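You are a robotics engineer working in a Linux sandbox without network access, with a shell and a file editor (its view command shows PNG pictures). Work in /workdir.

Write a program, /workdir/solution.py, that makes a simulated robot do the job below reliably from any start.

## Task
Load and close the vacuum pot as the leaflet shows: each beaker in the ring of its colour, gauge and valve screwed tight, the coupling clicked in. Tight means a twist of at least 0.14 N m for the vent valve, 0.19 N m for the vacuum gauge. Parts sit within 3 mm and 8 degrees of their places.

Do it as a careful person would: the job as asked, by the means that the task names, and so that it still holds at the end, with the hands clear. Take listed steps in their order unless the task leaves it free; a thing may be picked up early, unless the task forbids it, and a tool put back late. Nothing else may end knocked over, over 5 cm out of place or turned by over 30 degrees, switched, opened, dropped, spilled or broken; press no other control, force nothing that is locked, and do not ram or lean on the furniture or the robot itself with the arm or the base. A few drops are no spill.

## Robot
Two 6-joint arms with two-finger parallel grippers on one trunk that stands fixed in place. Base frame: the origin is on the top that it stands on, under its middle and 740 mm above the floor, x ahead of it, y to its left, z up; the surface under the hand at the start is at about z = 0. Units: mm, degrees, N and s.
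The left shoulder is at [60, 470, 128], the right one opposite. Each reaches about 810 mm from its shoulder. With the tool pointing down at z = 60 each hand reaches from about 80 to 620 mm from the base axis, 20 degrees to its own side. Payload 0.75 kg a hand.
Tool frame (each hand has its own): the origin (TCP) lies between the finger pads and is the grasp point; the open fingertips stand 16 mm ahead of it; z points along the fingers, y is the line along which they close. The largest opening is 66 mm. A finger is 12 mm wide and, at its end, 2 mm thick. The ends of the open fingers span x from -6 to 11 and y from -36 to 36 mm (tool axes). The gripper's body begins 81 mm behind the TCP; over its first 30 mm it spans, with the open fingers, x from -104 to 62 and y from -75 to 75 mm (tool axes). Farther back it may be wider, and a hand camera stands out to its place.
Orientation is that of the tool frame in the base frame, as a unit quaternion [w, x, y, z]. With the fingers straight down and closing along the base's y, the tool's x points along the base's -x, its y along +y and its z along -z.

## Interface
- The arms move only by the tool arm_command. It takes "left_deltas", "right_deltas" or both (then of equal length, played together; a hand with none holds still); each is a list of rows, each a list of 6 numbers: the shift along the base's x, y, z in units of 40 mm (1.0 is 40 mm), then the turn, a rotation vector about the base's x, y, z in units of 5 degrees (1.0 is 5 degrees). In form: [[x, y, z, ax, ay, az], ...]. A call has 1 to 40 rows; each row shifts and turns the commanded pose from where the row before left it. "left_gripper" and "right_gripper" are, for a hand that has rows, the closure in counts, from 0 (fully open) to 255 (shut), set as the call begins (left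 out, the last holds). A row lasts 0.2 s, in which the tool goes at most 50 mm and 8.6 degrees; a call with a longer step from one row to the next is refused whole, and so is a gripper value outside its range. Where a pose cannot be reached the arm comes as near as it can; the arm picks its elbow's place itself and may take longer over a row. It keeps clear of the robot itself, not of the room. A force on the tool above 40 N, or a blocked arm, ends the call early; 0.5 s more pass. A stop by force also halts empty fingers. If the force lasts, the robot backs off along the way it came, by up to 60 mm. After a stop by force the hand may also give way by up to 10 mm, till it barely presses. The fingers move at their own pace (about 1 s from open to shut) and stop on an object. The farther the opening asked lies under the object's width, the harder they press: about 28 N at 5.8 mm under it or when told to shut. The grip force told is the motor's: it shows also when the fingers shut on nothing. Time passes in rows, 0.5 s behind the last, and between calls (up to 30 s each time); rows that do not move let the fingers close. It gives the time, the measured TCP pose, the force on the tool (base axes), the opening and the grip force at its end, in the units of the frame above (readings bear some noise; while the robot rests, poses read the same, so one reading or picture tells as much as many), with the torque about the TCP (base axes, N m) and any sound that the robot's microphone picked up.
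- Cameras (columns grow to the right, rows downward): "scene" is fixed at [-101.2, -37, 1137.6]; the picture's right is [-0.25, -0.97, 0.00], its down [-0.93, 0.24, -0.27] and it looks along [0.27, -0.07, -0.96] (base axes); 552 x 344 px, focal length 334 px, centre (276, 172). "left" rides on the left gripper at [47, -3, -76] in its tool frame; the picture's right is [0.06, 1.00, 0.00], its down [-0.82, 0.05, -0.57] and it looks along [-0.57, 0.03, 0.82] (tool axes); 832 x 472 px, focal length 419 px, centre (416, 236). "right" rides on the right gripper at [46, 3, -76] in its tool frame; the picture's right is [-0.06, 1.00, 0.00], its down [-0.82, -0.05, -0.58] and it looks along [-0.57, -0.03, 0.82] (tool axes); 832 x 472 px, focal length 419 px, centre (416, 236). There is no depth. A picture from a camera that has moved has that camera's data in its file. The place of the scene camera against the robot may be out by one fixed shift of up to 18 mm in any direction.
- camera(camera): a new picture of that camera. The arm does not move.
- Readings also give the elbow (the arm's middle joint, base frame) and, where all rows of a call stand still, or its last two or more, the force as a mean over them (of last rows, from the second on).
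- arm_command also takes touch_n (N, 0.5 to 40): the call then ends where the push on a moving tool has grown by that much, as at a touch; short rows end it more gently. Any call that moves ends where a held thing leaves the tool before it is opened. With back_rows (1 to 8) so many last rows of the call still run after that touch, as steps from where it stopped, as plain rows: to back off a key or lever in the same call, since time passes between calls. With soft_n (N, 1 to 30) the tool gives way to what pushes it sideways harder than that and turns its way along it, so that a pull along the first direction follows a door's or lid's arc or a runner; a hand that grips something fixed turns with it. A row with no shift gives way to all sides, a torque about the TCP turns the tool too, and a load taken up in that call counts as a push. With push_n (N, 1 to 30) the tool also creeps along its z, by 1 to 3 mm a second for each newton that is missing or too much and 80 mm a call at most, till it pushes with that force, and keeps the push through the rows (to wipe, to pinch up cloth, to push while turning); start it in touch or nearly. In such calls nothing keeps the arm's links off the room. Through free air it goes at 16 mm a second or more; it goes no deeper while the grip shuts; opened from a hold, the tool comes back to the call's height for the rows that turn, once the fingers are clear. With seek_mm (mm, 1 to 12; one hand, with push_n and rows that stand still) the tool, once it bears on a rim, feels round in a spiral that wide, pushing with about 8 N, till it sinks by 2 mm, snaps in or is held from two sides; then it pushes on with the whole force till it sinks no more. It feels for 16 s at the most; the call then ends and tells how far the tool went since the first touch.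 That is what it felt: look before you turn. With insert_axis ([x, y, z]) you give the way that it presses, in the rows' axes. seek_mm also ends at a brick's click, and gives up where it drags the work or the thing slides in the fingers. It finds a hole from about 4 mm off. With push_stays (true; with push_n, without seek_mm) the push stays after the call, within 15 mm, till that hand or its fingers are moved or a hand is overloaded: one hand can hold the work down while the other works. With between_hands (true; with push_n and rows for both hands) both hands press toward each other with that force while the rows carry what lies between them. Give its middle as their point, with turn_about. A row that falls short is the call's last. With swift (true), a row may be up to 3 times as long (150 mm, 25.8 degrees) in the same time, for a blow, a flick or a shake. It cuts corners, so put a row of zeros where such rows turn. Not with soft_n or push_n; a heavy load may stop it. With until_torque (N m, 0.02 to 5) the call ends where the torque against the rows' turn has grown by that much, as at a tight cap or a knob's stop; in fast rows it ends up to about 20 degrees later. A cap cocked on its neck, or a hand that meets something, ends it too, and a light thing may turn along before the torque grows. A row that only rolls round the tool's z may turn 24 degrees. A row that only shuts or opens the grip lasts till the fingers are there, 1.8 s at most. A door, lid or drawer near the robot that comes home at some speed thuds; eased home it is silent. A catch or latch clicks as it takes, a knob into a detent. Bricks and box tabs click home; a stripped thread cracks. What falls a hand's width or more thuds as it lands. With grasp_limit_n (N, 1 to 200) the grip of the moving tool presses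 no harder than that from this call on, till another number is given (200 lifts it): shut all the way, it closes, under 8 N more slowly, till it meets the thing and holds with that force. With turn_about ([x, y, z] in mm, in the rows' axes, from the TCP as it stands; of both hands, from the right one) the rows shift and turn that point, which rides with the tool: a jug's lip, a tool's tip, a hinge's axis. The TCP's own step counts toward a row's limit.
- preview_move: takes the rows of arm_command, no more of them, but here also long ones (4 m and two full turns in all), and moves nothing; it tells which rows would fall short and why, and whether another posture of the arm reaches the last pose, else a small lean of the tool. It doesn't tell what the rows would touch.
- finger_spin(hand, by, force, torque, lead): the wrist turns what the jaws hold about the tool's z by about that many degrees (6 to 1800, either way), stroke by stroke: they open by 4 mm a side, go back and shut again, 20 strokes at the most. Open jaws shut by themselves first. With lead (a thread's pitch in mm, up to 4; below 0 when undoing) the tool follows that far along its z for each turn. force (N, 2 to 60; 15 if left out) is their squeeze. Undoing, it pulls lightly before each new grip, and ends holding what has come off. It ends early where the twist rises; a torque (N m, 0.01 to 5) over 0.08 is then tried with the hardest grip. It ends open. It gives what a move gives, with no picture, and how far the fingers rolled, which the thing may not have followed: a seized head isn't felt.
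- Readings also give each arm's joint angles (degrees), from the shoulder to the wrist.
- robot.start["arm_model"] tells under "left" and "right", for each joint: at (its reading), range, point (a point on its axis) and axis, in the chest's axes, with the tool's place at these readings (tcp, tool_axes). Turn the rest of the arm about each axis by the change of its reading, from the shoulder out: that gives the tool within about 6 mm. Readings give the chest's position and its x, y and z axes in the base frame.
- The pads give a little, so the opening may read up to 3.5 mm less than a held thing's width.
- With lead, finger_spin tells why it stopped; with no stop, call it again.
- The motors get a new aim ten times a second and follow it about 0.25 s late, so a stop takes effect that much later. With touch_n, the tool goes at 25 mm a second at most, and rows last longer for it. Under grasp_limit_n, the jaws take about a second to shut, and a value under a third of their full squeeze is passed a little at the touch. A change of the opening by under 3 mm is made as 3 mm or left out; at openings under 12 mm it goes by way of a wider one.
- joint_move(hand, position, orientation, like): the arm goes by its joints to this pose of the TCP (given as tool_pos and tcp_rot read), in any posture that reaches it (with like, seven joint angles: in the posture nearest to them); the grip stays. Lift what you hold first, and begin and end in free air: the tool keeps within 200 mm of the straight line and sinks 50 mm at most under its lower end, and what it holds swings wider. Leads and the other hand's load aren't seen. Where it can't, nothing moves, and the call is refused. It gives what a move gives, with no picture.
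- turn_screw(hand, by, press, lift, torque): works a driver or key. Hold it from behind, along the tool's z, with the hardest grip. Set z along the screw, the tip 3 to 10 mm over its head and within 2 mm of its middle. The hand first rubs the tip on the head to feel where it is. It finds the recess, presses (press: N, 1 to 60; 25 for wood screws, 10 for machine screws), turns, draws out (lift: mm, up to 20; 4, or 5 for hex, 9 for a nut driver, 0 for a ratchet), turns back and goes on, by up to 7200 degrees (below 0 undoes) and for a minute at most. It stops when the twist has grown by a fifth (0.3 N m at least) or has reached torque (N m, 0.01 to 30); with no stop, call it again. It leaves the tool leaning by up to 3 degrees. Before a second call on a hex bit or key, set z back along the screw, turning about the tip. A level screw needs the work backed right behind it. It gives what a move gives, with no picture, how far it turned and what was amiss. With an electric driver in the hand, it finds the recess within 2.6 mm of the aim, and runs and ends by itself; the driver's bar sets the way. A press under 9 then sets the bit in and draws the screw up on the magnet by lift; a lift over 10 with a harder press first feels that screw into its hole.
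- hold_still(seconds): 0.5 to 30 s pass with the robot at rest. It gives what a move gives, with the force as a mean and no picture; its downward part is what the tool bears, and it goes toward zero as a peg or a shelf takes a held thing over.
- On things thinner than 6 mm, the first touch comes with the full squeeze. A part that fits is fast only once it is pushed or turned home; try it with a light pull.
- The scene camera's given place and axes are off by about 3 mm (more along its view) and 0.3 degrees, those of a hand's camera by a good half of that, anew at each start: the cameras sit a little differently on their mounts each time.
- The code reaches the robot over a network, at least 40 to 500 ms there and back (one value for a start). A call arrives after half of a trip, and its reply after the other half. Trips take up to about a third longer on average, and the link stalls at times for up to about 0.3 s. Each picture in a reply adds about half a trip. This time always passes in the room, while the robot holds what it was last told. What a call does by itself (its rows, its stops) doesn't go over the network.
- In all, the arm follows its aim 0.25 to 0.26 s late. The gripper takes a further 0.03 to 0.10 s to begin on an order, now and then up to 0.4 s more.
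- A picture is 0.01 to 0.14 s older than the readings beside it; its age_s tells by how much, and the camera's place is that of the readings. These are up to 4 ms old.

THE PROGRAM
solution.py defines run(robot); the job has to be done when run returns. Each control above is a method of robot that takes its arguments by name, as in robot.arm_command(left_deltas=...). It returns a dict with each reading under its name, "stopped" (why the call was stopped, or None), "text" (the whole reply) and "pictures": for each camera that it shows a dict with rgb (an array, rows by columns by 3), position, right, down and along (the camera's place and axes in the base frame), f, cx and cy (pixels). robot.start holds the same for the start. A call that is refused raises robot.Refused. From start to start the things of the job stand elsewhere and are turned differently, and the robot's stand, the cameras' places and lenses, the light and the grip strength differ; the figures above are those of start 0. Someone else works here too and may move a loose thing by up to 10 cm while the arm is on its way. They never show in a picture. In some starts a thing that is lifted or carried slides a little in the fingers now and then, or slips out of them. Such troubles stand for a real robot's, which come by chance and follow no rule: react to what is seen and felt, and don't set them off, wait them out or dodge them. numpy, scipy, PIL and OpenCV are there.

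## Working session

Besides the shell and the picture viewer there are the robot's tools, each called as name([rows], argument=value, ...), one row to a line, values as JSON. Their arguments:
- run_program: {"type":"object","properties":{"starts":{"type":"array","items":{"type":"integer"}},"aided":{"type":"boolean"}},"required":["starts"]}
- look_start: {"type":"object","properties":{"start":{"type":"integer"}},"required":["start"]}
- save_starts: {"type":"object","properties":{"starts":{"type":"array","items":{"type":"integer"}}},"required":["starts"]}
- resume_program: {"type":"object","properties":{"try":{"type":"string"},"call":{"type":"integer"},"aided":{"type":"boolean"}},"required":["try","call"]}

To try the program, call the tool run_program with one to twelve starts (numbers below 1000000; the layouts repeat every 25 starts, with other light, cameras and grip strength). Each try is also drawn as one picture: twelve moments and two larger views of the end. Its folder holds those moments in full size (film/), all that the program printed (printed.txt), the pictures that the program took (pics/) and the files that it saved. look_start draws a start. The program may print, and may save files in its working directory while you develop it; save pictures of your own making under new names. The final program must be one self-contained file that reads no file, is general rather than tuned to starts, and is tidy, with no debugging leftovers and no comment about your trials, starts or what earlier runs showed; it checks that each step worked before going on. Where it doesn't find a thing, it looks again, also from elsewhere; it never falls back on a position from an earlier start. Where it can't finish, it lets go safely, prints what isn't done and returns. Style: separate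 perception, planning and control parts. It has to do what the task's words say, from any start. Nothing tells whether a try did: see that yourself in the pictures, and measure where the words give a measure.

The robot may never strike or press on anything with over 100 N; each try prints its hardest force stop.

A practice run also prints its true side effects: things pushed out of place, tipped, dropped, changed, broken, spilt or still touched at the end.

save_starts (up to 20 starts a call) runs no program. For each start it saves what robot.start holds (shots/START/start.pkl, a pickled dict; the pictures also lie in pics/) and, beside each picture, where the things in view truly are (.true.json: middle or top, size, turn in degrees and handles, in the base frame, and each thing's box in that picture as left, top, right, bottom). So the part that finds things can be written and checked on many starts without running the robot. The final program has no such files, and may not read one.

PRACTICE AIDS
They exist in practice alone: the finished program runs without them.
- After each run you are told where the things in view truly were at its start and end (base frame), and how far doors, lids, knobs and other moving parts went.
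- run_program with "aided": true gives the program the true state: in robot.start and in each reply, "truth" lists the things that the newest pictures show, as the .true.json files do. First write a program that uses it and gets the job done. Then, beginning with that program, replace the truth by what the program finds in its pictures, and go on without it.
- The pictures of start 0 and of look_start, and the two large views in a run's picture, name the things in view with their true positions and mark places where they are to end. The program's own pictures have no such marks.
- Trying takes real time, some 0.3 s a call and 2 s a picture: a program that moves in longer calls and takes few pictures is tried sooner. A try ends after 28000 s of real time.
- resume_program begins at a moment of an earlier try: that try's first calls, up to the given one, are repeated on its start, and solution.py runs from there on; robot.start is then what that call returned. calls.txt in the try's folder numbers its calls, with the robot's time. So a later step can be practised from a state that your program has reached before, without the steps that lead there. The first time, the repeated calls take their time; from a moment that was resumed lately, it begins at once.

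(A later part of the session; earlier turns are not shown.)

```bash
cd /workdir && cat src/30_control.py; cat src/10_geometry.py
```

```text
# --------------------------------------------------------------------------------------
# Control
# --------------------------------------------------------------------------------------

FULL_OPENING = 66.0
FIRM = 200.0
SHOULDER = np.eye(6)[1]
ROW_UNITS = np.array([40, 40, 40, 5, 5, 5])
ROW_GRAIN = np.array([0.1, 0.1, 0.1, 0.01, 0.01, 0.01])


def read_joints(reply, side):
    """The six joint angles, refined by the more finely told TCP pose."""
    told = np.delete(np.array(reply[side + "_joint angles"], float), 2)
    w, x, y, z = reply[side + "_tcp_rot"]
    tool = pose(reply[side + "_tool_pos"], Rotation.from_quat([x, y, z, w]).as_matrix())
    nominal = forward(side, told)[0]
    weights = 1 / np.array([0.1, 0.1, 0.1, 0.06, 0.06, 0.06])
    slopes = weights[:, None] * jacobian(side, told, nominal[:3, 3])
    misfit = weights * pose_error(nominal, tool)
    return told + np.linalg.solve(slopes.T @ slopes + np.eye(6) / 0.04 ** 2, slopes.T @ misfit)


class Arm:
    """One arm, steered in true coordinates.

    Each joint sags under gravity and sticks within a dead band round its aim. The arm's
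    aim is therefore set ahead of the wanted angles by the expected lag.
    """

    GIVE = np.array([0.0, 0.185, 0.1, 1.2, 1.2, 0.0])
    LOADED = np.array([0.0, 1.0, 1.0, 0.0, 0.0, 0.0])
    JUMP = np.array([0.08, 0.15, 0.12, 0.12, 0.13, 0.12])

    def __init__(self, robot, side):
        self.robot = robot
        self.side = side
        self.calibration = Calibration(side)
        self.load = 0.0
        self.clicked = False
        self.bias = np.zeros(6)
        self.margin = 1.0
        self._read(robot.start)
        self.calibration.read_mount(self.joints, camera_pose(robot.start["pictures"][side]))
        self.take_aim()

    @property
    def tool(self):
        return self.calibration.tool(self.joints)

    @property
    def rolled(self):
        """How far the wrist is rolled clockwise, as seen from above."""
        return self.joints[5] * MIRROR[self.side]

    def _order(self, control, **arguments):
        try:
            reply = control(**arguments)
        except self.robot.Refused as refusal:
            raise Setback(f"the {self.side} arm refused a move: {refusal}") from refusal
        self._read(reply)
        return reply

    def _read(self, reply):
        self.joints = read_joints(reply, self.side)
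        self.force = np.array(reply[self.side + "_ft_force"], float)
        self.twist = float(reply[self.side + "_ft_torque"][2])
        self.opening = float(reply[self.side + "_gripper_width"])
        self.clicked |= "snap" in reply["text"]

    def take_aim(self):
        """Give the arm a known aim at the place where it stands, edging outwards if that is too near its own foot."""
        for _ in range(4):
            self.aim, self.drive = self.joints + self._lag(self.joints)[0], np.zeros(6)
            tool = forward(self.side, self.aim)[0]
            self.command = pose(tool[:3, 3].round(1), tool[:3, :3])
            x, y, z, w = Rotation.from_matrix(tool[:3, :3]).as_quat()
            with contextlib.suppress(Setback):
                self._order(self.robot.joint_move, hand=self.side, position=self.command[:3, 3].tolist(),
                            orientation=[w, x, y, z], like=np.insert(self.aim, 2, 0).tolist())
                return
            step = np.r_[3 * direction(azimuth(self.side, tool[:3, 3])), 0, 0, 0]
            self._order(self.robot.arm_command, **{self.side + "_deltas": [(step / ROW_UNITS).tolist()]})

    def _lag(self, joints, push=0.0):
        """Middle and half width of each joint's dead band, while the tool presses down with `push`."""
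        tool, points, axes = forward(self.side, joints)
        masses = ((1, 0.79, 0.25 * points[1] + 0.75 * points[2]), (2, 0.74, 0.37 * points[2] + 0.63 * points[3]),
                  (5, 0.8, apply(tool, [15, 0, -115])), (5, self.load - push / 9.81, tool[:3, 3]))
        torques = sum((np.arange(6) <= link) * (np.cross(centre - points, [0, 0, -9.81e-3 * mass]) * axes).sum(axis=1)
                      for link, mass, centre in masses)
        return self.bias - self.GIVE * torques, np.array([0.16, 0.55 + 0.055 * abs(torques[1]), 0.42, 0.18, 0.22, 0.18])

    def _rows(self, aims, row_turn):
        """Rows that lead the commanded pose through the joint aims, without their rounding adding up."""
        for aim in aims:
            goal = forward(self.side, aim)[0]
            step = pose_error(self.command, goal)
            count = int(max(np.linalg.norm(step[:3]) / 48, np.linalg.norm(step[3:]) / row_turn)) + 1
            for left in range(count, 0, -1):
                step = np.round(pose_error(self.command, goal) / left / ROW_GRAIN) * ROW_GRAIN
                self.command = pose(self.command[:3, 3] + step[:3], turn(step[3:]) @ self.command[:3, :3])
                yield (step / ROW_UNITS).tolist()

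    def _play(self, aims, opening=None, row_turn=8.3, **options):
        """Play the joint aims; whatever cuts them short leaves the arm's own aim unknown."""
        rows = list(self._rows(aims, row_turn))
        if opening is not None:
            options[self.side + "_gripper"] = int(round(255 * (1 - np.clip(opening / FULL_OPENING, 0, 1))))
        try:
            for first in range(0, len(rows), 40):
                options[self.side + "_deltas"] = rows[first:first + 40]
                reply = self._order(self.robot.arm_command, **options)
                if reply["stopped"]:
                    raise Setback(f"the {self.side} arm was {reply['stopped']}")
                if "out of reach" in reply["text"]:
                    self.margin = min(self.margin + 1.5, 6.0)
                    raise Setback(f"the {self.side} arm fell short")
        except Setback:
            self.take_aim()
            raise
        self.aim = np.array(aims[-1])

    def _follow(self, path, free=True):
        """Lead the joints along a path, allowing for sag and dead bands.

        The dead bands of shoulder and elbow are wide and roughly known, so their short steps start from
        the lag that they have. A move in `free` air tells where the dead bands truly lie.
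        """
        start, start_lag, start_drive = self.joints, self.aim - self.joints, self.drive
        start_middle = self._lag(start)[0]
        reached, drive, travel, aims = start.copy(), start_drive * self.LOADED, np.zeros(6), []
        for joints in path:
            moving = np.abs(joints - reached) > 0.03
            drive[moving] = np.sign(joints - reached)[moving]
            travel[moving] += np.abs(joints - reached)[moving]
            reached[moving] = joints[moving]
            middle, half = self._lag(joints)
            near = start_lag + middle - start_middle + 0.7 * half * (drive - start_drive)
            share = self.LOADED * np.exp(-(travel / 0.6) ** 2)
            aims.append(reached + share * near + (1 - share) * (middle + drive * half))
        self._play(aims + aims[-1:])
        moved = self.joints - start
        if np.abs(self.joints - reached).max() > 6:
            raise Setback(f"the {self.side} arm did not get where it was sent")
        self.drive = drive * np.where((np.abs(moved) < 0.04) & (travel > 0.04), 0.7, 1.0)
        if free:
            expected = middle + half * np.where(travel > 0.6, drive, np.sign(moved))
            self.bias += 0.12 * (np.abs(moved) > 0.12) * np.clip(self.aim - self.joints - expected, -0.6, 0.6)

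    def snap(self):
        """A picture from the arm at rest, whose camera pose is also the best reading of the joints."""
        if self.drive.any():
            self.relax()
        shot = self.robot.camera(camera=self.side)["pictures"][self.side]
        self.calibration.read_mount(self.joints, camera_pose(shot))
        self.joints = self.calibration.joints_behind(camera_pose(shot))
        return Picture(shot, self.calibration, self.opening)

    def reaches(self, goal):
        return within_range(self.calibration.joints(goal))

    def is_free(self, goal):
        """Whether the arm, opened as it is, can get to a pose and a margin beyond without meeting the robot itself."""
        if not self.reaches(goal):
            return False
        joints = self.calibration.joints(shifted(goal, -self.margin * direction(azimuth(self.side, goal[:3, 3]))))
        middle, half = self._lag(joints)
        aim = joints + middle + half * np.sign(joints - self.joints)
        step = pose_error(self.command, forward(self.side, aim)[0])
        reply = self.robot.preview_move(**{self.side + "_deltas": [(step / ROW_UNITS).tolist()]})
        return "fall short" not in reply["text"]

    def move(self, goal, speed=35.0, free=True):
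        """Go to a pose in a straight line, easing in and out; `speed` is in mm a row."""
        if not self.reaches(goal):
            raise Setback(f"the {self.side} arm cannot reach {np.round(goal[:3, 3])}")
        start, swing = self.tool[:3, 3], self.calibration.joints(goal) - self.joints
        rows = int(1.5 * max(np.linalg.norm(goal[:3, 3] - start), np.abs(swing).max() * 4.5) / speed) + 1
        phase = np.arange(1, rows + 1) / rows
        path = [self.calibration.joints(pose(start + (goal[:3, 3] - start) * part,
                                             self.calibration.tool(self.joints + swing * part)[:3, :3]))
                for part in phase ** 2 * (3 - 2 * phase)]
        self._follow(path, free)

    def nudge(self, goal, slack, point=(0, 0, 0), free=True):
        """A small move made with as few joints as will do, since each joint that moves adds its own jump.

        `slack` is what may be off: sideways and in height (mm), in tilt and in heading (degrees).
        """
        weights = 1 / np.array(slack, float)[[0, 0, 1, 2, 2, 3]]
        error = weights * pose_error(self.tool, goal, point)
        place = apply(forward(self.side, self.joints)[0], point)
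        slopes = weights[:, None] * jacobian(self.side, self.joints, place)
        scatter = (self.JUMP * np.linalg.norm(slopes, axis=0)) ** 2
        options = []
        for used in itertools.product(*[(0.0, 1.0)] * 5, [float(abs(error[5]) > 0.5)]):
            step = np.linalg.lstsq(slopes * used, error, rcond=None)[0]
            if np.abs(step).max() > 0.03:
                options.append((np.sum((error - slopes @ step) ** 2) + scatter @ used, step))
        if options:
            self._follow([self.joints + min(options, key=lambda option: option[0])[1]], free)

    def lifted(self, tool, height):
        """The pose raised to a height, and drawn in towards the shoulder as far as the arm's reach demands."""
        via = at_height(tool, max(height, tool[2, 3]))
        inward = -2 * direction(azimuth(self.side, via[:3, 3]))
        return next(filter(self.reaches, (shifted(via, inward * steps) for steps in range(25))), via)

    def raised(self, tool, height):
        return self.lifted(tool, tool[2, 3] + height)

    def is_near(self, goal):
        return np.linalg.norm((goal - self.tool)[:2, 3]) < 15 and abs(wrap(heading_of(goal) - heading_of(self.tool))) < 20

    def travel(self, goal, height, speed=35.0):
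        """Rise to `height`, cross over and come down to a pose."""
        if not self.is_near(goal):
            for end in (self.tool, goal):
                if end[2, 3] < height - 5:
                    self.move(self.lifted(end, height), speed)
        self.move(goal, speed)

    def is_at(self, goal, slack, point=(0, 0, 0)):
        error = pose_error(self.tool, goal, point)
        sizes = np.hypot(*error[:2]), abs(error[2]), np.hypot(*error[3:5]), abs(error[5])
        return bool(np.all(np.less(sizes, slack)))

    def settle(self, goal, slack, point=(0, 0, 0), tries=10):
        for _ in range(tries):
            if self.is_at(goal, slack, point):
                return
            self.nudge(goal, slack, point)

    def relax(self, rows=1, **options):
        """Put the aim in the middle of the dead bands, where the arm neither pushes nor creeps."""
        self._play([self.joints + self._lag(self.joints)[0]] * rows, **options)
        self.drive = np.zeros(6)

    def grip(self, opening, limit=FIRM):
        self.relax(1 if opening else 3, opening=opening, grasp_limit_n=limit)

    def above(self, goal, height):
        """The pose from which sinking by `height` leads to the goal."""
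        joints = self.calibration.joints(goal)
        return self.calibration.tool(joints + SHOULDER * height / jacobian(self.side, joints, goal[:3, 3])[2, 1])

    def sink(self, depth):
        """Feel downwards by the shoulder alone, until the tool is `depth` lower or bears on something."""
        middle, half = self._lag(self.joints)
        aim, top = self.joints + middle + 0.8 * half * SHOULDER, self.tool[2, 3]
        step = -1.3 / jacobian(self.side, self.joints, self.tool[:3, 3])[2, 1]
        while top - self.tool[2, 3] < depth and (aim - self.joints - middle)[1] < 1.85 * half[1]:
            aim = aim + step * SHOULDER
            self._play([aim])
        self.drive = SHOULDER.copy()

    def back_off(self, height):
        """Rise by the shoulder alone, which keeps the tool from scraping sideways."""
        self.relax()
        goal = self.tool[2, 3] + height
        for _ in range(3):
            if self.tool[2, 3] < goal - 1.5:
                self._follow([self.calibration.joints(self.above(self.tool, goal - self.tool[2, 3]))], free=False)

    def press(self, force):
        """Press straight down from where the tool stands."""
        way = np.linalg.solve(jacobian(self.side, self.joints, self.tool[:3, 3]), [0, 0, -1, 0, 0, 0])
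        middle, half = self._lag(self.joints, force)
        self.drive = np.clip(way / 0.03, -1, 1) * [0, 1, 1, 0, 0, 0]
        self._play([self.joints + middle + self.drive * half] * 2)

    def roll(self, angle, sink=0.0):
        """Roll the wrist clockwise, as seen from above, while the aim sinks by `sink`."""
        rows = int(abs(angle) / 22) + 1
        lowered = solve_joints(self.side, shifted(forward(self.side, self.aim)[0], [0, 0, -sink]))
        change = np.r_[(lowered - self.aim)[:5], angle * MIRROR[self.side]]
        self.drive[5] = np.sign(change[5])
        self._play([self.aim + change * (row + 1) / rows for row in range(rows)], row_turn=23.5)
"""Load and close the vacuum pot.

The program has four parts:

* geometry:   rigid motions and the kinematics of the two arms,
* perception: models of the things, fitted to the hand cameras' pictures together
              with the errors of the arms, so that the robot calibrates itself as it looks,
* control:    moving a soft, sticking arm to where it is meant to be,
* planning:   the leaflet's steps, each one checked and if need be done again.

Units are mm, degrees, N and s. Poses are 4 x 4 matrices in the base frame.
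"""
import contextlib
import itertools

import cv2
import numpy as np
from scipy.spatial.transform import Rotation


class Setback(Exception):
    """A step did not go as planned."""


# --------------------------------------------------------------------------------------
# Geometry
# --------------------------------------------------------------------------------------

SIDES = ("left", "right")
MIRROR = {"left": -1.0, "right": 1.0}
UPPER_ARM = np.array([59.5, 0.0, 300.0])
FOREARM = 300.0
WRIST_TO_TCP = 199.8
TOOL_DOWN = np.diag([-1.0, 1.0, -1.0])


def turn(vector):
    """Rotation matrix of a rotation vector in degrees."""
    return cv2.Rodrigues(np.radians(np.asarray(vector, float)))[0]


def turn_vector(rotation):
    """Rotation vector, in degrees, of a rotation matrix."""
    return np.degrees(Rotation.from_matrix(rotation).as_rotvec())


def about_y(angle):
    return turn([0, angle, 0])


def about_z(angle):
    return turn([0, 0, angle])


def pose(position, rotation=None):
    result = np.eye(4)
    result[:3, 3] = position
    if rotation is not None:
        result[:3, :3] = rotation
    return result


def inverse(motion):
    return pose(-motion[:3, :3].T @ motion[:3, 3], motion[:3, :3].T)


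def apply(motion, points):
    return np.asarray(points, float) @ motion[:3, :3].T + motion[:3, 3]


def shifted(motion, shift):
    return pose(motion[:3, 3] + shift, motion[:3, :3])


def at_height(motion, z):
    return shifted(motion, [0, 0, z - motion[2, 3]])


def wrap(angle):
    return (angle + 180.0) % 360.0 - 180.0


def bearing(vector):
    return float(np.degrees(np.arctan2(vector[1], vector[0])))


def direction(angle):
    return about_z(angle)[:, 0]


def yaw_of(motion):
    return bearing(motion[:3, 0])


def tilt_of(motion):
    return float(np.degrees(np.arccos(np.clip(abs(motion[2, 2]), 0, 1))))


def tool_pose(position, heading, pitch=0.0):
    """Fingers down, the camera looking towards `heading`; `pitch` lifts the fingers that way."""
    return pose(position, about_z(heading) @ about_y(-pitch) @ TOOL_DOWN)


def heading_of(tool):
    return bearing(np.cross(tool[:3, 1], [0, 0, 1]))


def shoulder(side):
    return np.array([60.0, -470.0 * MIRROR[side], 128.0])


def azimuth(side, position):
    """Bearing of a place from the arm's shoulder."""
    return bearing(np.asarray(position)[:2] - shoulder(side)[:2])


def forward(side, joints):
    """Nominal TCP pose, and a point on each joint's axis with the axis itself."""
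    sign = MIRROR[side]
    point, frame = shoulder(side), np.eye(3)
    links = (np.zeros(3), UPPER_ARM, [0, 0, FOREARM], np.zeros(3), np.zeros(3), [0, 0, WRIST_TO_TCP])
    points, axes = [], []
    for angle, rolls, link in zip(joints, (1, 0, 0, 1, 0, 1), links):
        axis = np.array([0.0, 0.0, sign] if rolls else [0.0, 1.0, 0.0])
        points.append(point)
        axes.append(frame @ axis)
        frame = frame @ turn(axis * angle)
        point = point + frame @ link
    return pose(point, frame), np.array(points), np.array(axes)


def jacobian(side, joints, point):
    """Shift of `point` (mm) and turn of the tool (degrees) for one degree of each joint."""
    _, points, axes = forward(side, joints)
    return np.vstack([np.radians(np.cross(axes, point - points)).T, axes.T])


def solve_joints(side, tool):
    """Joint angles (elbow up) of a nominal TCP pose."""
    sign = MIRROR[side]
    wrist = tool[:3, 3] - WRIST_TO_TCP * tool[:3, 2] - shoulder(side)
    reach, upper = np.hypot(wrist[0], wrist[1]), np.linalg.norm(UPPER_ARM)
    crank = np.degrees(np.arctan2(UPPER_ARM[0], UPPER_ARM[2]))
    cosine = (wrist @ wrist - upper ** 2 - FOREARM ** 2) / (2 * upper * FOREARM)
    bend = np.arccos(np.clip(cosine, -1, 1))
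    lean = np.arctan2(reach, wrist[2]) - np.arctan2(FOREARM * np.sin(bend), upper + FOREARM * np.cos(bend))
    waist, lift, elbow = bearing(wrist), np.degrees(lean) - crank, np.degrees(bend) + crank
    rest = (about_z(waist) @ about_y(lift + elbow)).T @ tool[:3, :3]
    return np.array([sign * waist, lift, elbow, sign * bearing(rest[:2, 2]),
                     np.degrees(np.arccos(np.clip(rest[2, 2], -1, 1))),
                     sign * bearing([-rest[2, 0], rest[2, 1]])])


def within_range(joints):
    """Whether the joints keep a margin from their stops and from the stretched arm."""
    return bool(np.all(joints > [-170, -100, 22, -120, 8, -173]) and np.all(joints < [170, 67, 172, 120, 123, 173]))


def pose_error(actual, wanted, point=(0, 0, 0)):
    """Shift of a point of the tool, and turn, that lead from `actual` to `wanted`."""
    return np.r_[apply(wanted, point) - apply(actual, point), turn_vector(wanted[:3, :3] @ actual[:3, :3].T)]


class Calibration:
    """How an arm and its camera differ from their readings.

    The 17 errors are: joint offsets (6), shift (3) and tilt (2) of the arm's foot,
    shift (3) and turn (3) of the camera on its mount.
    """

    SPREAD = np.r_[0.8, 0.8, 0.8, 3.0, 3.0, 3.0, 5.0, 5.0, 3.0, 0.25, 0.25, [1.2] * 3, [0.15] * 3]

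    def __init__(self, side):
        self.side = side
        self.mount, self.mount_readings = np.eye(4), 0
        self.errors = np.zeros(len(self.SPREAD))

    def read_mount(self, joints, camera):
        """Average the camera's nominal place on the tool over readings taken together."""
        self.mount_readings += 1
        step = pose_error(self.mount, inverse(forward(self.side, joints)[0]) @ camera) / self.mount_readings
        self.mount = pose(self.mount[:3, 3] + step[:3], turn(step[3:]) @ self.mount[:3, :3])

    def joints_behind(self, camera):
        """The joint readings that go with a reading of the camera's pose."""
        return solve_joints(self.side, camera @ inverse(self.mount))

    def _foot(self):
        centre = shoulder(self.side) * [1, 1, 0]
        tilt = turn([self.errors[9], self.errors[10], 0])
        return pose(centre - tilt @ centre + self.errors[6:9], tilt)

    def tool(self, joints):
        return self._foot() @ forward(self.side, joints + self.errors[:6])[0]

    def joints(self, tool):
        return solve_joints(self.side, inverse(self._foot()) @ tool) - self.errors[:6]

    def camera_in_tool(self):
        return pose(self.mount[:3, 3] + self.errors[11:14], turn(self.errors[14:17]) @ self.mount[:3, :3])

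    def camera(self, reading):
        return self.tool(self.joints_behind(reading)) @ self.camera_in_tool()
```

```bash
cd /workdir && cat src/20_perception.py; cat dev/wrap.py; cat dev/off.py; cat dev/tr.sh dev/sum.sh
```

```text
# --------------------------------------------------------------------------------------
# Perception: pictures
# --------------------------------------------------------------------------------------

# Log ratios red/green and blue/green, log brightness against the picture's bright parts; then their spreads.
COLOURS = {
    "red": ((1.05, 0.04, -0.7), (0.7, 0.2, 1.1)),
    "orange": ((0.72, -0.44, -0.5), (0.22, 0.22, 0.8)),
    "blue": ((-0.4, 0.4, -0.7), (0.3, 0.24, 1.0)),
    "teal": ((-0.22, 0.0, -0.5), (0.16, 0.14, 0.7)),
    "brass": ((0.27, -0.95, -0.7), (0.2, 0.45, 1.2)),
    "white": ((0.0, -0.02, 0.3), (0.14, 0.14, 0.35)),
    "black": ((0.03, -0.03, -1.2), (0.2, 0.2, 0.8)),
}

REDNESS, BRIGHTNESS = 0, 2

# A finger as its own camera sees it: x, y beyond half the opening, and z in the tool frame.
FINGER = np.array([[-26, 6, -57], [-1.5, 0, 16], [8.5, 0, 16], [20, 21, -35.5], [28, 23, -47], [28, 70, -47],
                   [-26, 110, -57]], float)


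def camera_pose(shot):
    """The camera's pose as the readings give it."""
    left, _, right = np.linalg.svd(np.array([shot["right"], shot["down"], shot["along"]]).T)
    return pose(shot["position"], left @ right)


def sample(image, pixels):
    """An image's values at a two-dimensional array of places."""
    if not pixels.size:
        return np.zeros(pixels.shape[:2] + image.shape[2:], image.dtype)
    return cv2.remap(image, pixels.astype(np.float32), None, cv2.INTER_LINEAR)


class Picture:
    """A hand camera's picture, with the maps that models are matched against."""

    FULL_SCALE = 30000

    def __init__(self, shot, calibration, opening):
        self.calibration = calibration
        self.reading = camera_pose(shot)
        self.focal = float(shot["f"])
        self.centre = np.array([shot["cx"], shot["cy"]], np.float32) - 0.5
        self.rgb = np.asarray(shot["rgb"], np.uint8)
        smooth = cv2.GaussianBlur(np.sqrt(self.rgb.astype(np.float32) + 8), (0, 0), 0.7)
        self.slope_x = cv2.Sobel(smooth, cv2.CV_32F, 1, 0, scale=1 / 8)
        self.slope_y = cv2.Sobel(smooth, cv2.CV_32F, 0, 1, scale=1 / 8)
        self.clear = self._clear_of_fingers(opening)
        strength = np.sqrt((self.slope_x ** 2 + self.slope_y ** 2).sum(axis=2))
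        self.grain = max(0.02, float(np.median(strength[self.clear > 0])))
        self._maps = {}

    @property
    def camera(self):
        return self.calibration.camera(self.reading)

    def _clear_of_fingers(self, opening):
        clear = np.ones(self.rgb.shape[:2], np.uint8)
        for sign in (1, -1):
            outline = apply(inverse(self.calibration.mount), (FINGER + [0, opening / 2, 0]) * [1, sign, 1])
            cv2.fillPoly(clear, [np.round(self.project(outline)).astype(np.int32)], 0)
        clear = cv2.erode(clear, cv2.getStructuringElement(cv2.MORPH_ELLIPSE, (17, 17)))
        return np.pad(clear[3:-3, 3:-3], 3).astype(np.float32)

    def project(self, points):
        """Pixels of points in the camera's frame."""
        return self.centre + self.focal * points[..., :2] / np.maximum(points[..., 2:], 1e-3)

    def normals(self, points, tangents):
        """Unit normals, in the picture, of edges in the camera's frame."""
        along = tangents[..., :2] * points[..., 2:] - points[..., :2] * tangents[..., 2:]
        along = along / (np.hypot(along[..., :1], along[..., 1:]) + 1e-9)
        return np.concatenate([along[..., 1:], -along[..., :1]], axis=-1)

    def shows(self, points):
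        return sample(self.clear, self.project(points)[None])[0] > 0.99

    def tones(self):
        """Each pixel's colour in the terms of COLOURS."""
        red, green, blue = cv2.split(np.log(cv2.GaussianBlur(self.rgb.astype(np.float32), (0, 0), 0.8) + 6))
        bright = (red + green + blue) / 3
        return red - green, blue - green, bright - np.float32(np.percentile(bright[::3, ::3][self.clear[::3, ::3] > 0], 75))

    def _field(self, kind):
        if kind == "edges":
            xx, yy, xy = (np.einsum("ijk,ijk->ij", *pair) for pair in (
                (self.slope_x, self.slope_x), (self.slope_y, self.slope_y), (self.slope_x, self.slope_y)))
            return np.dstack([xx - yy, 2 * xy]) * (self.clear / (xx + yy + (4 * self.grain) ** 2))[..., None]
        misfits = (np.square((tone - middle) / spread) for tone, middle, spread in zip(self.tones(), *COLOURS[kind]))
        return self.clear * np.exp(-0.5 * sum(map(np.square, misfits)))

    def measure(self, kind, blur, points):
        """How much of a colour or, for "edges", of an edge with its doubled angle shows at the points.

        The maps are kept as whole numbers and, the more they are blurred, at ever lower resolution.
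        """
        zoom = min(1.0, 1.1 / blur)
        if kind not in self._maps:
            self._maps[kind] = (self._field(kind) * self.FULL_SCALE).astype(np.int16)
        if (kind, blur) not in self._maps:
            self._maps[kind, blur] = cv2.resize(cv2.GaussianBlur(self._maps[kind], (0, 0), blur), None, fx=zoom, fy=zoom)
        return sample(self._maps[kind, blur], (self.project(points) + 0.5) * zoom - 0.5) / np.float32(self.FULL_SCALE)

    def edges_near(self, pixels, normals, window):
        """For each model point, the offset along its normal of the likeliest edge, and a weight."""
        steps = np.arange(-window - 0.5, window + 0.75, 0.5)
        places = pixels[:, None] + steps[:, None] * normals[:, None]
        slope_x, slope_y = sample(self.slope_x, places), sample(self.slope_y, places)
        normal_x, normal_y = normals[:, 0, None, None], normals[:, 1, None, None]
        across = np.linalg.norm(slope_x * normal_x + slope_y * normal_y, axis=2)
        along = np.linalg.norm(slope_x * normal_y - slope_y * normal_x, axis=2)
        before, middle, after = across[:, :-2], across[:, 1:-1], across[:, 2:]
        peaks = (middle >= before) & (middle > after) & (middle > 1.7 * along[:, 1:-1]) & (middle > 2 * self.grain)
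        peaks = peaks * middle / (middle + 4 * self.grain) * (sample(self.clear, places[:, 1:-1]) > 0.99)
        best = np.arange(len(pixels)), np.argmax(peaks * np.exp(-1.5 * (steps[1:-1] / window) ** 2), axis=1)
        bend = np.minimum(before[best] - 2 * middle[best] + after[best], -1e-6)
        return steps[1:-1][best[1]] + np.clip(0.25 * (before[best] - after[best]) / bend, -0.5, 0.5), peaks[best]


# --------------------------------------------------------------------------------------
# Perception: what the things look like
# --------------------------------------------------------------------------------------

def circle(radius, z, x=0.0, y=0.0):
    """Points and tangents of a level circle."""
    angles = np.linspace(0, 2 * np.pi, int(np.clip(3 * radius, 24, 150)), endpoint=False)
    outward = np.c_[np.cos(angles), np.sin(angles), 0 * angles]
    return [x, y, z] + radius * outward, np.cross([0, 0, 1], outward)


def line(start, end):
    start, span = np.array(start, float), np.subtract(end, start)
    count = int(np.clip(np.linalg.norm(span) / 2, 6, 40))
    return start + np.linspace(0.1, 0.9, count)[:, None] * span, np.tile(span / np.linalg.norm(span), (count, 1))


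def lines(*corners):
    return [line(start, end) for start, end in zip(corners, corners[1:])]


class Shape:
    """A thing's edges, colours and bulk in its own frame, whose origin is the middle of its foot.

    patches: (colour, points); walls: cones (foot radius, foot z, top radius, top z) round the z axis, which
    show as outlines; solids: tubes (x, y, inner radius, outer radius, foot z, top z), which hide what is behind.
    A thing that is not round has a key: (the turns that leave its edges much alike, a colour channel,
    points where that channel is high, points where it is low).
    """

    def __init__(self, edges, patches=(), walls=(), solids=(), key=None):
        self.edges, self.patches, self.walls, self.solids, self.key = edges, patches, walls, solids, key
        self.keyed = key is not None
        points = np.vstack([points for points, _ in edges])
        self.radius = float(np.hypot(points[:, 0], points[:, 1]).max())
        self.height = float(points[:, 2].max())
        self.size = len(points)
        self.sketch = [np.vstack([part[np.linspace(0, len(part), int(1.8 * len(part) ** 0.5), False, dtype=int)]
                                  for part in parts]) for parts in zip(*edges)]

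    def outline(self, eye):
        """Points, tangents and edge numbers of all that may show as an edge from `eye`."""
        edges = list(self.edges)
        for foot_radius, foot_z, top_radius, top_z in self.walls:
            level = foot_radius + (top_radius - foot_radius) * (eye[2] - foot_z) / (top_z - foot_z)
            spread = np.degrees(np.arccos(np.clip(level / max(np.hypot(eye[0], eye[1]), 1e-6), -1, 1)))
            for sign in (1, -1):
                outward = direction(bearing(eye) + sign * spread)
                edges.append(line(foot_radius * outward + [0, 0, foot_z], top_radius * outward + [0, 0, top_z]))
        numbers = np.concatenate([np.full(len(points), number) for number, (points, _) in enumerate(edges)])
        return np.vstack([points for points, _ in edges]), np.vstack([tangents for _, tangents in edges]), numbers

    def hides(self, points, eye):
        """Which of the points lie behind this shape's bulk."""
        hidden = np.zeros(len(points), bool)
        rays = eye - points
        rise = np.where(np.abs(rays[:, 2]) < 1e-6, 1e-6, rays[:, 2])
        for x, y, inner, outer, foot, top in self.solids:
            enter, leave = np.clip(np.sort([(foot + 0.3 - points[:, 2]) / rise, (top - 0.3 - points[:, 2]) / rise], 0), 0, 1)
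            start, run = points[:, :2] - [x, y], rays[:, :2]
            nearest = np.clip(-(start * run).sum(axis=1) / ((run ** 2).sum(axis=1) + 1e-9), enter, leave)
            first, closest, last = (np.linalg.norm(start + part[:, None] * run, axis=1) for part in (enter, nearest, leave))
            hidden |= (leave > enter) & (closest < outer - 0.2) & (np.maximum(first, last) > inner + 0.2)
        return hidden


BOARD_TOP = 8.0
SEATS = [("red", (30.4, 30.4)), ("white", (-30.4, 30.4)), ("grey", (30.4, -30.4)), ("red", (-30.4, -30.4))]
PORT_SPACING = 60.0
RIB = np.vstack([circle(3.9, z, 73.3)[0] for z in (25, 35, 44)])
PORTS = [circle(7.6, 44, 0, y)[0] for y in (PORT_SPACING, -PORT_SPACING)]

POT = Shape(
    [circle(78.7, 74), circle(80.3, 73.5), circle(92.5, 69), circle(78.0, 8.6),
     *lines((78, -3.9, 45.6), (69.1, -3.9, 45.6), (69.1, 3.9, 45.6), (78, 3.9, 45.6)),
     *(line((x, y, 10), (x, y, 45)) for x in (69.1, 78) for y in (-3.9, 3.9))],
    solids=[(0, 0, 78.7, 80.3, 0, 74), (0, 0, 80, 92.5, 66, 69), (73.3, 0, 0, 4, 8, 45.6)],
    key=(range(0, 360, 3), BRIGHTNESS, np.vstack([RIB @ about_z(12), RIB @ about_z(-12)]), RIB))
CARRIER = Shape(
    [circle(75.2, 4), circle(7, 58), *(circle(radius, 16, *seat) for _, seat in SEATS for radius in (17.7, 21.5)),
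     *lines((75, -5.4, 4), (67.1, -5.4, 4), (67.1, 5.4, 4), (75, 5.4, 4))],
    patches=[("teal", circle(70, 4)[0][::5]),
             *((colour, circle(19.6, 16, *seat)[0][::4]) for colour, seat in SEATS if colour != "grey")],
    walls=[(7.5, 4, 7.5, 57)],
    solids=[(0, 0, 0, 75.2, 0, 4), (0, 0, 0, 7, 4, 58), *((*seat, 17.7, 21.5, 4, 16) for _, seat in SEATS)],
    key=((0, 180), BRIGHTNESS, *(circle(19.6, 16, *seat)[0] for _, seat in SEATS[1:3])))
RESIN = np.vstack([circle(radius, 40.4)[0] for radius in (5, 10, 14)])
PLAIN_BEAKER, RED_BEAKER = (
    Shape([circle(19.6, 52), circle(17.6, 52), circle(17.5, 40.4), circle(16.6, 0.3)], patches,
          walls=[(16.7, 2, 18.1, 40)], solids=[(0, 0, 0, 16.4, 0, 40.4)])
    for patches in ([], [("red", circle(12, 40.4)[0])]))
RING = Shape([circle(radius, z) for radius in (92, 82) for z in (11.7, 1.3)], [("orange", circle(87, 12)[0][::2])],
             solids=[(0, 0, 82, 92, 0, 12)])
LID = Shape(
    [circle(92.9, 23.9), circle(92.9, 13.6),
     *lines(*((10.9 * x, 73.6 * y, 44) for x, y in ((1, -1), (1, 1), (-1, 1), (-1, -1), (1, -1)))),
     *(circle(radius, 44, 0, y) for y in (PORT_SPACING, -PORT_SPACING) for radius in (9.65, 5.3)),
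     circle(9.65, 44), circle(7.3, 44)],
    patches=[("red", PORTS[0][::2]), ("blue", PORTS[1][::2])],
    solids=[(0, y, 0, 11, 24, 44) for y in range(-63, 64, 9)], key=((0, 180), REDNESS, *PORTS))
GAUGE = Shape([circle(20.05, 42.3), circle(23.05, 41), circle(23, 22)],
              [("white", circle(12, 42.3)[0]), ("black", circle(21.7, 41.4)[0][::2])],
              walls=[(23, 22, 23, 41)], solids=[(0, 0, 0, 22.8, 22, 41)])
VALVE = Shape([circle(12.3, 42), circle(12.3, 24.7), circle(3.65, 42)],
              [("red", circle(8.5, 42)[0]), ("brass", circle(1.5, 42.5)[0][::4])],
              walls=[(12.8, 26, 12.8, 40)], solids=[(0, 0, 0, 12.3, 24.5, 42)])
COUPLING = Shape([circle(3.93, 52), circle(4.85, 35.7), circle(8.87, 33.4), circle(8.8, 14.9)],
                 [("blue", circle(7, 33.7)[0]), ("brass", circle(2, 52)[0][::3])],
                 walls=[(4.6, 47, 3.93, 52), (8.85, 14.5, 8.85, 33.5)],
                 solids=[(0, 0, 0, 3.9, 34, 52), (0, 0, 0, 4.6, 35, 47), (0, 0, 0, 8.7, 14.5, 33.7)])


# ---- development wrapper ----
import pickle,time,base64,traceback,zlib
np.set_printoptions(suppress=True,linewidth=220,precision=1)
TN={'pot':'vacuum pot','carrier':'beaker carrier','lid':'acrylic lid','sealing ring':'sealing ring','red beaker':'red resin beaker','white beaker':'white resin beaker','grey beaker':'grey resin beaker','vacuum gauge':'vacuum gauge','vent valve':'vent valve','hose coupling':'hose coupling'}
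class Rec:
    def __init__(s,robot):
        s.r=robot; s.start=robot.start; s.Refused=robot.Refused; s.clock=0; s.n=s.n0=0; s.truth=[]; s.f=open('trace.txt','w'); s.g=open('log.pk','wb'); s.t0=time.time()
    def say(s,*a): print('%d %.0f'%(s.n,s.clock),*a,file=s.f,flush=True)
    def __getattr__(s,n):
        def f(**k):
            if s.n-s.n0>LIMIT: raise SystemError('call limit')
            rep=getattr(s.r,n)(**k); s.n+=1; s.clock=rep.get('clock',s.clock)
            if n=='camera': s.truth=rep.get('truth') or []; s.shot=rep['pictures'][k['camera']]
            x=[l for l in rep.get('text','').split('\n') if not l.startswith(('left','right','chest','clock')) and l]
            if n!='camera' and n!='preview_move' and (x or rep.get('stopped')): s.say('   reply',n,x,rep.get('stopped'))
            return rep
        return f
def state_of(job):
    return dict(cal={s:(a.calibration.mount,a.calibration.errors.copy(),a.bias.copy(),a.load,a.joints.copy(),a.opening,a.aim.copy(),a.calibration.mount_readings) for s,a in job.arms.items()},cov=job.scene.covariance.astype(np.float32),
      things=[(t.place,t.holder.side if t.holder else job.scene.things.index(t.base) if t.base else None,t.known) for t in job.scene.things],parts=[dict({k:getattr(p,k) for k in ('placed','fastened','engaged','turned','heading','picked_at','released_at') if hasattr(p,k)},arm=p.arm and p.arm.side) for p in job.parts])
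def restore(job,st):
    for s,a in job.arms.items(): a.calibration.mount,a.calibration.errors,a.bias,a.load=st['cal'][s][:4]; a.calibration.mount_readings=(st['cal'][s]+(1,))[7]
    job.scene.covariance=st['cov'].astype(float)
    for t,(p,h,k) in zip(job.scene.things,st['things']): t.place,t.holder,t.base,t.known=p,job.arms.get(h),job.scene.things[h] if isinstance(h,int) else None,k
    for p,d in zip(job.parts,st['parts']):
        if isinstance(d,tuple): d=dict(placed=d[0],fastened=d[1],turned=d[2],engaged=d[0] or d[2]>0,arm=d[3][0],picked_at=d[3][1])
        p.__dict__.update(d,arm=job.arms.get(d['arm']))
def instrument(R):
    def true(t):
        c=[x for x in R.truth if x['name']==TN[t.name]]
        if not c: return ''
        c=min(c,key=lambda x:np.hypot(*(np.array(x['centre'][:2])-t.position[:2])))
        m=apply(t.pose,[0,0,(c['foot_top_z'][1]-c['foot_top_z'][0])/2])
        return 'TRUE-est %s y%.0f t%d z%d'%(np.array(c['centre'])-m,wrap(c['yaw']+90-yaw_of(t.pose)) if t.shape.keyed else 0,c['tilt'],c['foot_top_z'][0])
    def hook(cls,name,after=None,before=None):
        old=getattr(cls,name)
        def new(self,*a,**k):
            if before: before(self,*a,**k)
            r=old(self,*a,**k)
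            if after: after(self,r,*a,**k)
            return r
        setattr(cls,name,new)
    def observe(S,t,p):
        si=S.sight(t,p); su=S.fuse(t,si) if si else -1
        R.say('  obs',t.name,'H' if t.holder else '',p.calibration.side[0],'#%d'%p.n,'sup %.2f n%d s%.0f'%(si.support,si.count,su) if si else 'NONE',t.position,'tilt %.1f'%tilt_of(t.pose),true(t))
        return si is not None and su<S.GATE
    Scene.observe=observe
    def snapped(arm,p):
        job=R.job; p.n=R.n; sh=dict(R.shot); sh['rgb']=cv2.imencode('.png',np.asarray(sh['rgb'],np.uint8),[cv2.IMWRITE_PNG_COMPRESSION,1])[1]
        pickle.dump((R.n,arm.side,sh,R.truth,state_of(job)),R.g); R.g.flush()
    hook(Arm,'snap',snapped)
    def st(A): return '%s %s h%.0f f%s tw%.2f w%.1f'%(A.side[0],A.tool[:3,3],heading_of(A.tool),A.force.round(),A.twist,A.opening)
    hook(Arm,'move',lambda A,r,g,*a,**k:R.say(' move',st(A),'e',-pose_error(A.tool,g)[:3]))
    hook(Arm,'settle',lambda A,r,g,s,point=(0,0,0),*a,**k:R.say(' settle',st(A),'e',-pose_error(A.tool,g,point)))
    for n in ('sink','roll','press','grip','back_off'): hook(Arm,n,lambda A,r,*a,n=n,**k:R.say(' '+n,np.round(a,1),st(A)))
    for n in ('pick','set_down','enter','screw_in','click_in','inspect','recover','line_up'):
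        hook(Job,n,before=lambda J,p,*a,n=n,**k:R.say(n.upper(),p.thing.name,'real %.0f'%(time.time()-R.t0),(a[1:],p.search.aim) if n=='line_up' else ''))
    hook(Job,'find_again',before=lambda J,t:R.say('FIND',t.name),after=lambda J,r,t:R.say('FOUND',t.name,t.position,true(t)))
    def save(J,p,tag='fit'): pickle.dump(state_of(J),open('state_%d.pkl'%R.n,'wb')); R.say('CHECKPOINT',R.n,tag,p.thing.name)
    hook(Job,'fit',before=save)
    for n in ('enter','screw_in','click_in'): hook(Job,n,before=lambda J,p,*a,n=n:save(J,p,n))
    hook(Job,'inspect',lambda J,r,p,a:R.say('PLACED',p.thing.name,p.deviation()[0],'%.1f %.1f'%p.deviation()[1:]))
    hook(Job,'goes_in',lambda J,r,p,a:R.say('ENTERED' if r else 'MISSED',p.thing.name,p.deviation()[0],'%.1f %.1f ins %.1f'%(*p.deviation()[1:],p.insertion()),'grip',apply(p.thing.place,[0,0,p.grip_height]),'%.1f'%tilt_of(p.thing.place)))
    hook(Job,'tighten',lambda J,r,p:R.say('TIGHT',p.thing.name,'%.0f %.2f'%(p.turned,p.tightness()),' '.join('%d'%(100*x) for x in p.twists)))
    hook(Job,'verify',lambda J,r:R.say('VERIFIED',*['%.1f'%np.linalg.norm(p.deviation()[0]) for p in J.parts]))
    hook(Job,'survey',lambda J,r:[R.say('  found',t.name,t.position,'%.1f'%yaw_of(t.pose)) for t in J.scene.things])
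    jf=open('joints.txt','w'); play=Arm._play
    def played(A,aims,*a,**k):
        import sys as _s
        q=A.joints.copy(); t=A.tool[:3,3]; mid=A._lag(q)[0]; play(A,aims,*a,**k); f=_s._getframe(1); nm=f.f_code.co_name
        if nm=='_follow': nm=f.f_back.f_code.co_name
        F=lambda v:' '.join('%5.2f'%x for x in v)
        print(R.n,A.side[0],nm[:6].ljust(6),'| ask',F(A.aim-q-mid),'| dq',F(A.joints-q),'| dx',F(A.tool[:3,3]-t),'| q',F(A.joints),'| b',F(A.bias[:5]),'| t %.2f'%R.clock,'| lag',F(A.aim-A.joints),'| load %.2f'%A.load,file=jf,flush=True)
    Arm._play=played
    old=Setback.__init__
    def init(e,m): old(e,m); R.say('SETBACK',m)
    Setback.__init__=init
real_run=run
def run(robot):
    global Job
    R=Rec(robot); instrument(R)
    try:
        if RESUME:
            st=pickle.loads(zlib.decompress(base64.b64decode(RESUME))); R.n=R.n0=st['n']
            robot.start['pictures']={s:dict(position=[0,0,0],right=[1,0,0],down=[0,1,0],along=[0,0,1]) for s in SIDES}
            job=Job(R); restore(job,st); job.survey=lambda:None
            fit=job.fit; job.fit=lambda p:None if p.placed or (STOP and job.parts.index(p)>=STOP) else fit(p)
        else: job=Job(R)
        R.job=job; Job=lambda r:job; real_run(R)
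    except Exception:
        R.say(traceback.format_exc()); print(traceback.format_exc()[-300:])
    R.say('END real %.0f cpu %.0f'%(time.time()-R.t0,time.process_time()))
import pickle,glob,sys,time,os
src=''.join(open(f).read() for f in sorted(glob.glob('/workdir/src/*.py')))
open('/tmp/sol.py','w').write(src); sys.path.insert(0,'/tmp')
exec(compile(src,'/tmp/sol.py','exec'))
np.set_printoptions(suppress=True,linewidth=220,precision=2)
def mkcal(s,m):
    c=Calibration(s); c.mount=m; return c
def load_survey(d):
    log=pickle.load(open(d+'/log.pkl','rb')); st=log[0][2]
    cal={s:mkcal(s,inverse(forward(s,read_joints(st,s))[0])@camera_pose(st['pictures'][s])) for s in SIDES}
    pics=[];last=st
    for n,k,r in log:
        if 'left_tool_pos' in r: last=r
        if n=='camera' and k['camera']!='scene':
            s=k['camera']; p=Picture(r['pictures'][s],cal[s],last[s+'_gripper_width']); p.truth=r.get('truth'); p.last=last; pics.append(p)
    return cal,pics,log
def overlay(p,items,sc=1):
    im=cv2.resize(p.rgb.astype(np.uint8),None,fx=sc,fy=sc,interpolation=cv2.INTER_CUBIC)
    for u,col in items:
        for a,b in (u+.5)*sc-.5:
            if abs(a)<9000 and abs(b)<9000: cv2.circle(im,(int(a*16),int(b*16)),10,col,-1,cv2.LINE_AA,4)
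    return im
def mosaic(ims,cols,sc=1,f='/workdir/pics/v.png',rot=True):
    ims=[cv2.resize(np.ascontiguousarray(i[::-1,::-1]) if rot else i,None,fx=sc,fy=sc,interpolation=cv2.INTER_AREA) for i in ims]
    while len(ims)%cols: ims.append(np.zeros_like(ims[0]))
    cv2.imwrite(f,np.vstack([np.hstack(ims[i:i+cols]) for i in range(0,len(ims),cols)])[:,:,::-1])
DIRS=['/workdir/runs/030_start0']+sorted(glob.glob('/workdir/runs/031_*'))
TN={'pot':'vacuum pot','carrier':'beaker carrier','lid':'acrylic lid','ring':'sealing ring','red1':'red resin beaker','red2':'red resin beaker','pl1':'white resin beaker|grey resin beaker','pl2':'white resin beaker|grey resin beaker','gauge':'vacuum gauge','valve':'vent valve','coupling':'hose coupling'}
def make_things(): return {n:Thing(n,s,z) for n,s,z in (('pot',POT,0),('carrier',CARRIER,8),('lid',LID,8),('ring',RING,8),('red1',RED_BEAKER,8),('red2',RED_BEAKER,8),('gauge',GAUGE,15),('valve',VALVE,15),('coupling',COUPLING,11),('pl1',PLAIN_BEAKER,8),('pl2',PLAIN_BEAKER,8))}
def truth_of(log):
    T={}
    for n,k,r in log:
        if n=='camera':
            for nm in set(t['name'] for t in r['truth']):
                ts=[t for t in r['truth'] if t['name']==nm]
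                if len(ts)>=len(T.get(nm,[])): T[nm]=ts
    return T
def compare(T,tr):
    A=[];B=[];Y=[];N=[]
    for n,t in T.items():
        if not t.known: continue
        c=min((x for nm in TN[n].split('|') for x in tr[nm]),key=lambda x:np.hypot(*(np.array(x['centre'][:2])-t.position[:2]))); A.append(t.position[:2]);B.append(c['centre'][:2]);N.append(n);Y.append(wrap(yaw_of(t.pose)-c['yaw']-90) if t.shape.keyed else np.nan)
    A=np.array(A)@[1,1j];B=np.array(B)@[1,1j]; w=np.ones(len(A))
    for i in range(5):
        a,b=np.average(A,weights=w),np.average(B,weights=w); r=np.sum(w*(B-b)*np.conj(A-a)); r/=abs(r); e=(A-a)*r+b-B; w=1/(1+abs(e)**2)
    return {n:(x,y+np.degrees(np.angle(r))) for n,x,y in zip(N,e,Y)}
def load_est(d):
    cal,pics,log=load_survey(d); T=make_things(); S=Scene(cal.values(),T.values()); e,pl,C=pickle.load(open(d+'/est.pkl','rb')); S.covariance=C
    for s in SIDES: cal[s].errors[:]=e[s]
    for n,t in T.items(): t.place=pl[n]; t.known=True
    return cal,pics,log,T,S
def crop(S,t,p,size=300,margin=1.25,draw=True,seen=None):
    seen=t.seen_from(p) if seen is None else seen; pts,tg,num=t.shape.outline(inverse(seen)[:3,3]); h=S.hidden(t,seen,pts,p); u=p.project(apply(seen,pts[~h] if (~h).any() else pts))
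    ua=p.project(apply(seen,np.vstack([pts,[0,0,0]]))); c=(ua.min(0)+ua.max(0))/2; r=max((ua.max(0)-ua.min(0)).max()/2*margin,20); k=size/2/r
    M=np.array([[k,0,size/2-k*c[0]],[0,k,size/2-k*c[1]]]); im=cv2.warpAffine(p.rgb,M,(size,size),flags=cv2.INTER_CUBIC); im=np.clip(im*230.0/max(np.percentile(im,99),60),0,255).astype(np.uint8)
    if draw:
        for a,b in u*k+M[:,2]: cv2.circle(im,(int(a*16),int(b*16)),12,(0,255,0),-1,cv2.LINE_AA,4)
    return im
def load12(run):
    st=pickle.load(open('/workdir/shots/12/start.pkl','rb')); log=pickle.load(open(glob.glob('/workdir/runs/%03d_*'%run)[0]+'/log.pkl','rb'))
    cal={s:mkcal(s,inverse(forward(s,read_joints(st,s))[0])@camera_pose(st['pictures'][s])) for s in SIDES}
    pics=[];last=log[0][2]
    for i,(n,k,r) in enumerate(log):
        if 'left_tool_pos' in r: last=r
        if n=='camera' and k['camera']!='scene' and 'left_tool_pos' in last:
            s=k['camera']; p=Picture(r['pictures'][s],cal[s],last[s+'_gripper_width']); p.truth=r.get('truth'); p.last=last; p.i=i; pics.append(p)
    return cal,pics,log
CAL12={'right':[.25,.23,-.47,-1.02,-1.04,-.78,-5.08,1.74,-.79,-.06,-.21,1.08,1.61,-.75,.07,-.15,-.03],'left':[-.55,-.1,-.06,1.94,1.97,1.33,6.34,2.51,.84,.03,.13,1.02,.62,-.48,-.13,-.02,-.02]}
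def scene12(run):
    cal,pics,log=load12(run); T=make_things(); S=Scene(cal.values(),T.values())
    for s in SIDES: cal[s].errors[:]=CAL12[s]; S.forget(cal[s],np.diag((Calibration.SPREAD*0.1)**2))
    return cal,pics,log,T,S
def resid(si,names=None):
    num,res,q,scale,u,n=si.detail; out=[]
    for k in np.unique(num):
        m=(num==k)&(q>0); out.append('%d:%d/%d %+.2f~%.2f'%(k,m.sum(),(num==k).sum(),np.median(res[m]/scale[m]) if m.any() else 0,np.std(res[m]/scale[m]) if m.any() else 0))
    return ' '.join(out)
NAMES=['pot','carrier','red beaker','white beaker','grey beaker','red beaker 2','ring','lid','gauge','valve','coupling']
class FakeArm:
    def __init__(s,c,j): s.calibration=c; s.joints=j; s.side=c.side
    @property
    def tool(s): return s.calibration.tool(s.joints)
def load_log(run):
    f=open(glob.glob('/workdir/runs/%s*/log.pk'%run)[0],'rb'); L={}
    while 1:
        try: r=pickle.load(f); L[r[0]]=r
        except EOFError: return L
def moment(rec):
    n,side,sh,truth,st=rec; arms={}
    for s in SIDES:
        c=mkcal(s,st['cal'][s][0]); c.errors=st['cal'][s][1].copy(); arms[s]=FakeArm(c,st['cal'][s][4])
    T={n:Thing(n,sp,z) for n,sp,z in zip(NAMES,(POT,CARRIER,RED_BEAKER,PLAIN_BEAKER,PLAIN_BEAKER,RED_BEAKER,RING,LID,GAUGE,VALVE,COUPLING),(0,8,8,8,8,8,8,8,15,15,11))}
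    S=Scene([a.calibration for a in arms.values()],T.values()); S.covariance=st['cov'].astype(float); S.truth=truth; S.arms=arms
    for t,(p,h,k) in zip(T.values(),st['things']): t.place,t.holder,t.base,t.known=p,arms.get(h),S.things[h] if isinstance(h,int) else None,k
    sh=dict(sh); sh['rgb']=cv2.imdecode(sh['rgb'],1)
    return S,T,Picture(sh,arms[side].calibration,st['cal'][side][5])
def draw(S,ts,p):
    it=[]
    for t in ts:
        se=t.seen_from(p); pts,_,_=t.shape.outline(inverse(se)[:3,3]); P=apply(se,pts); ok=~S.hidden(t,se,pts,p)&(P[:,2]>10); sh=p.shows(P)
        it+=[(p.project(P[ok&sh]),(0,255,0)),(p.project(P[ok&~sh]),(0,90,255))]
    return overlay(p,it)
#!/bin/bash
# tr.sh RUNGLOB : compact trace
cat /workdir/runs/$1*/trace.txt | sed 's/  */ /g; s/\[ /[/g; s/ \]/]/g; s/\. / /g; s/\.\]/]/g; s/-0\.\([0-9]\)/-.\1/g; s/ 0\.\([0-9]\)/ .\1/g; s/TRUE-est/T/; s/ beaker//'
#!/bin/bash
# sum.sh RUNGLOB : key events
for d in /workdir/runs/$1*; do echo "== $(basename $d)"; /workdir/dev/tr.sh $(basename $d) | grep -E "^[0-9]+ [0-9]+ (${2:-SETBACK|MISSED|FOUND|TIGHT|END})|Error|^  File" | cut -c1-${3:-150}; done
```

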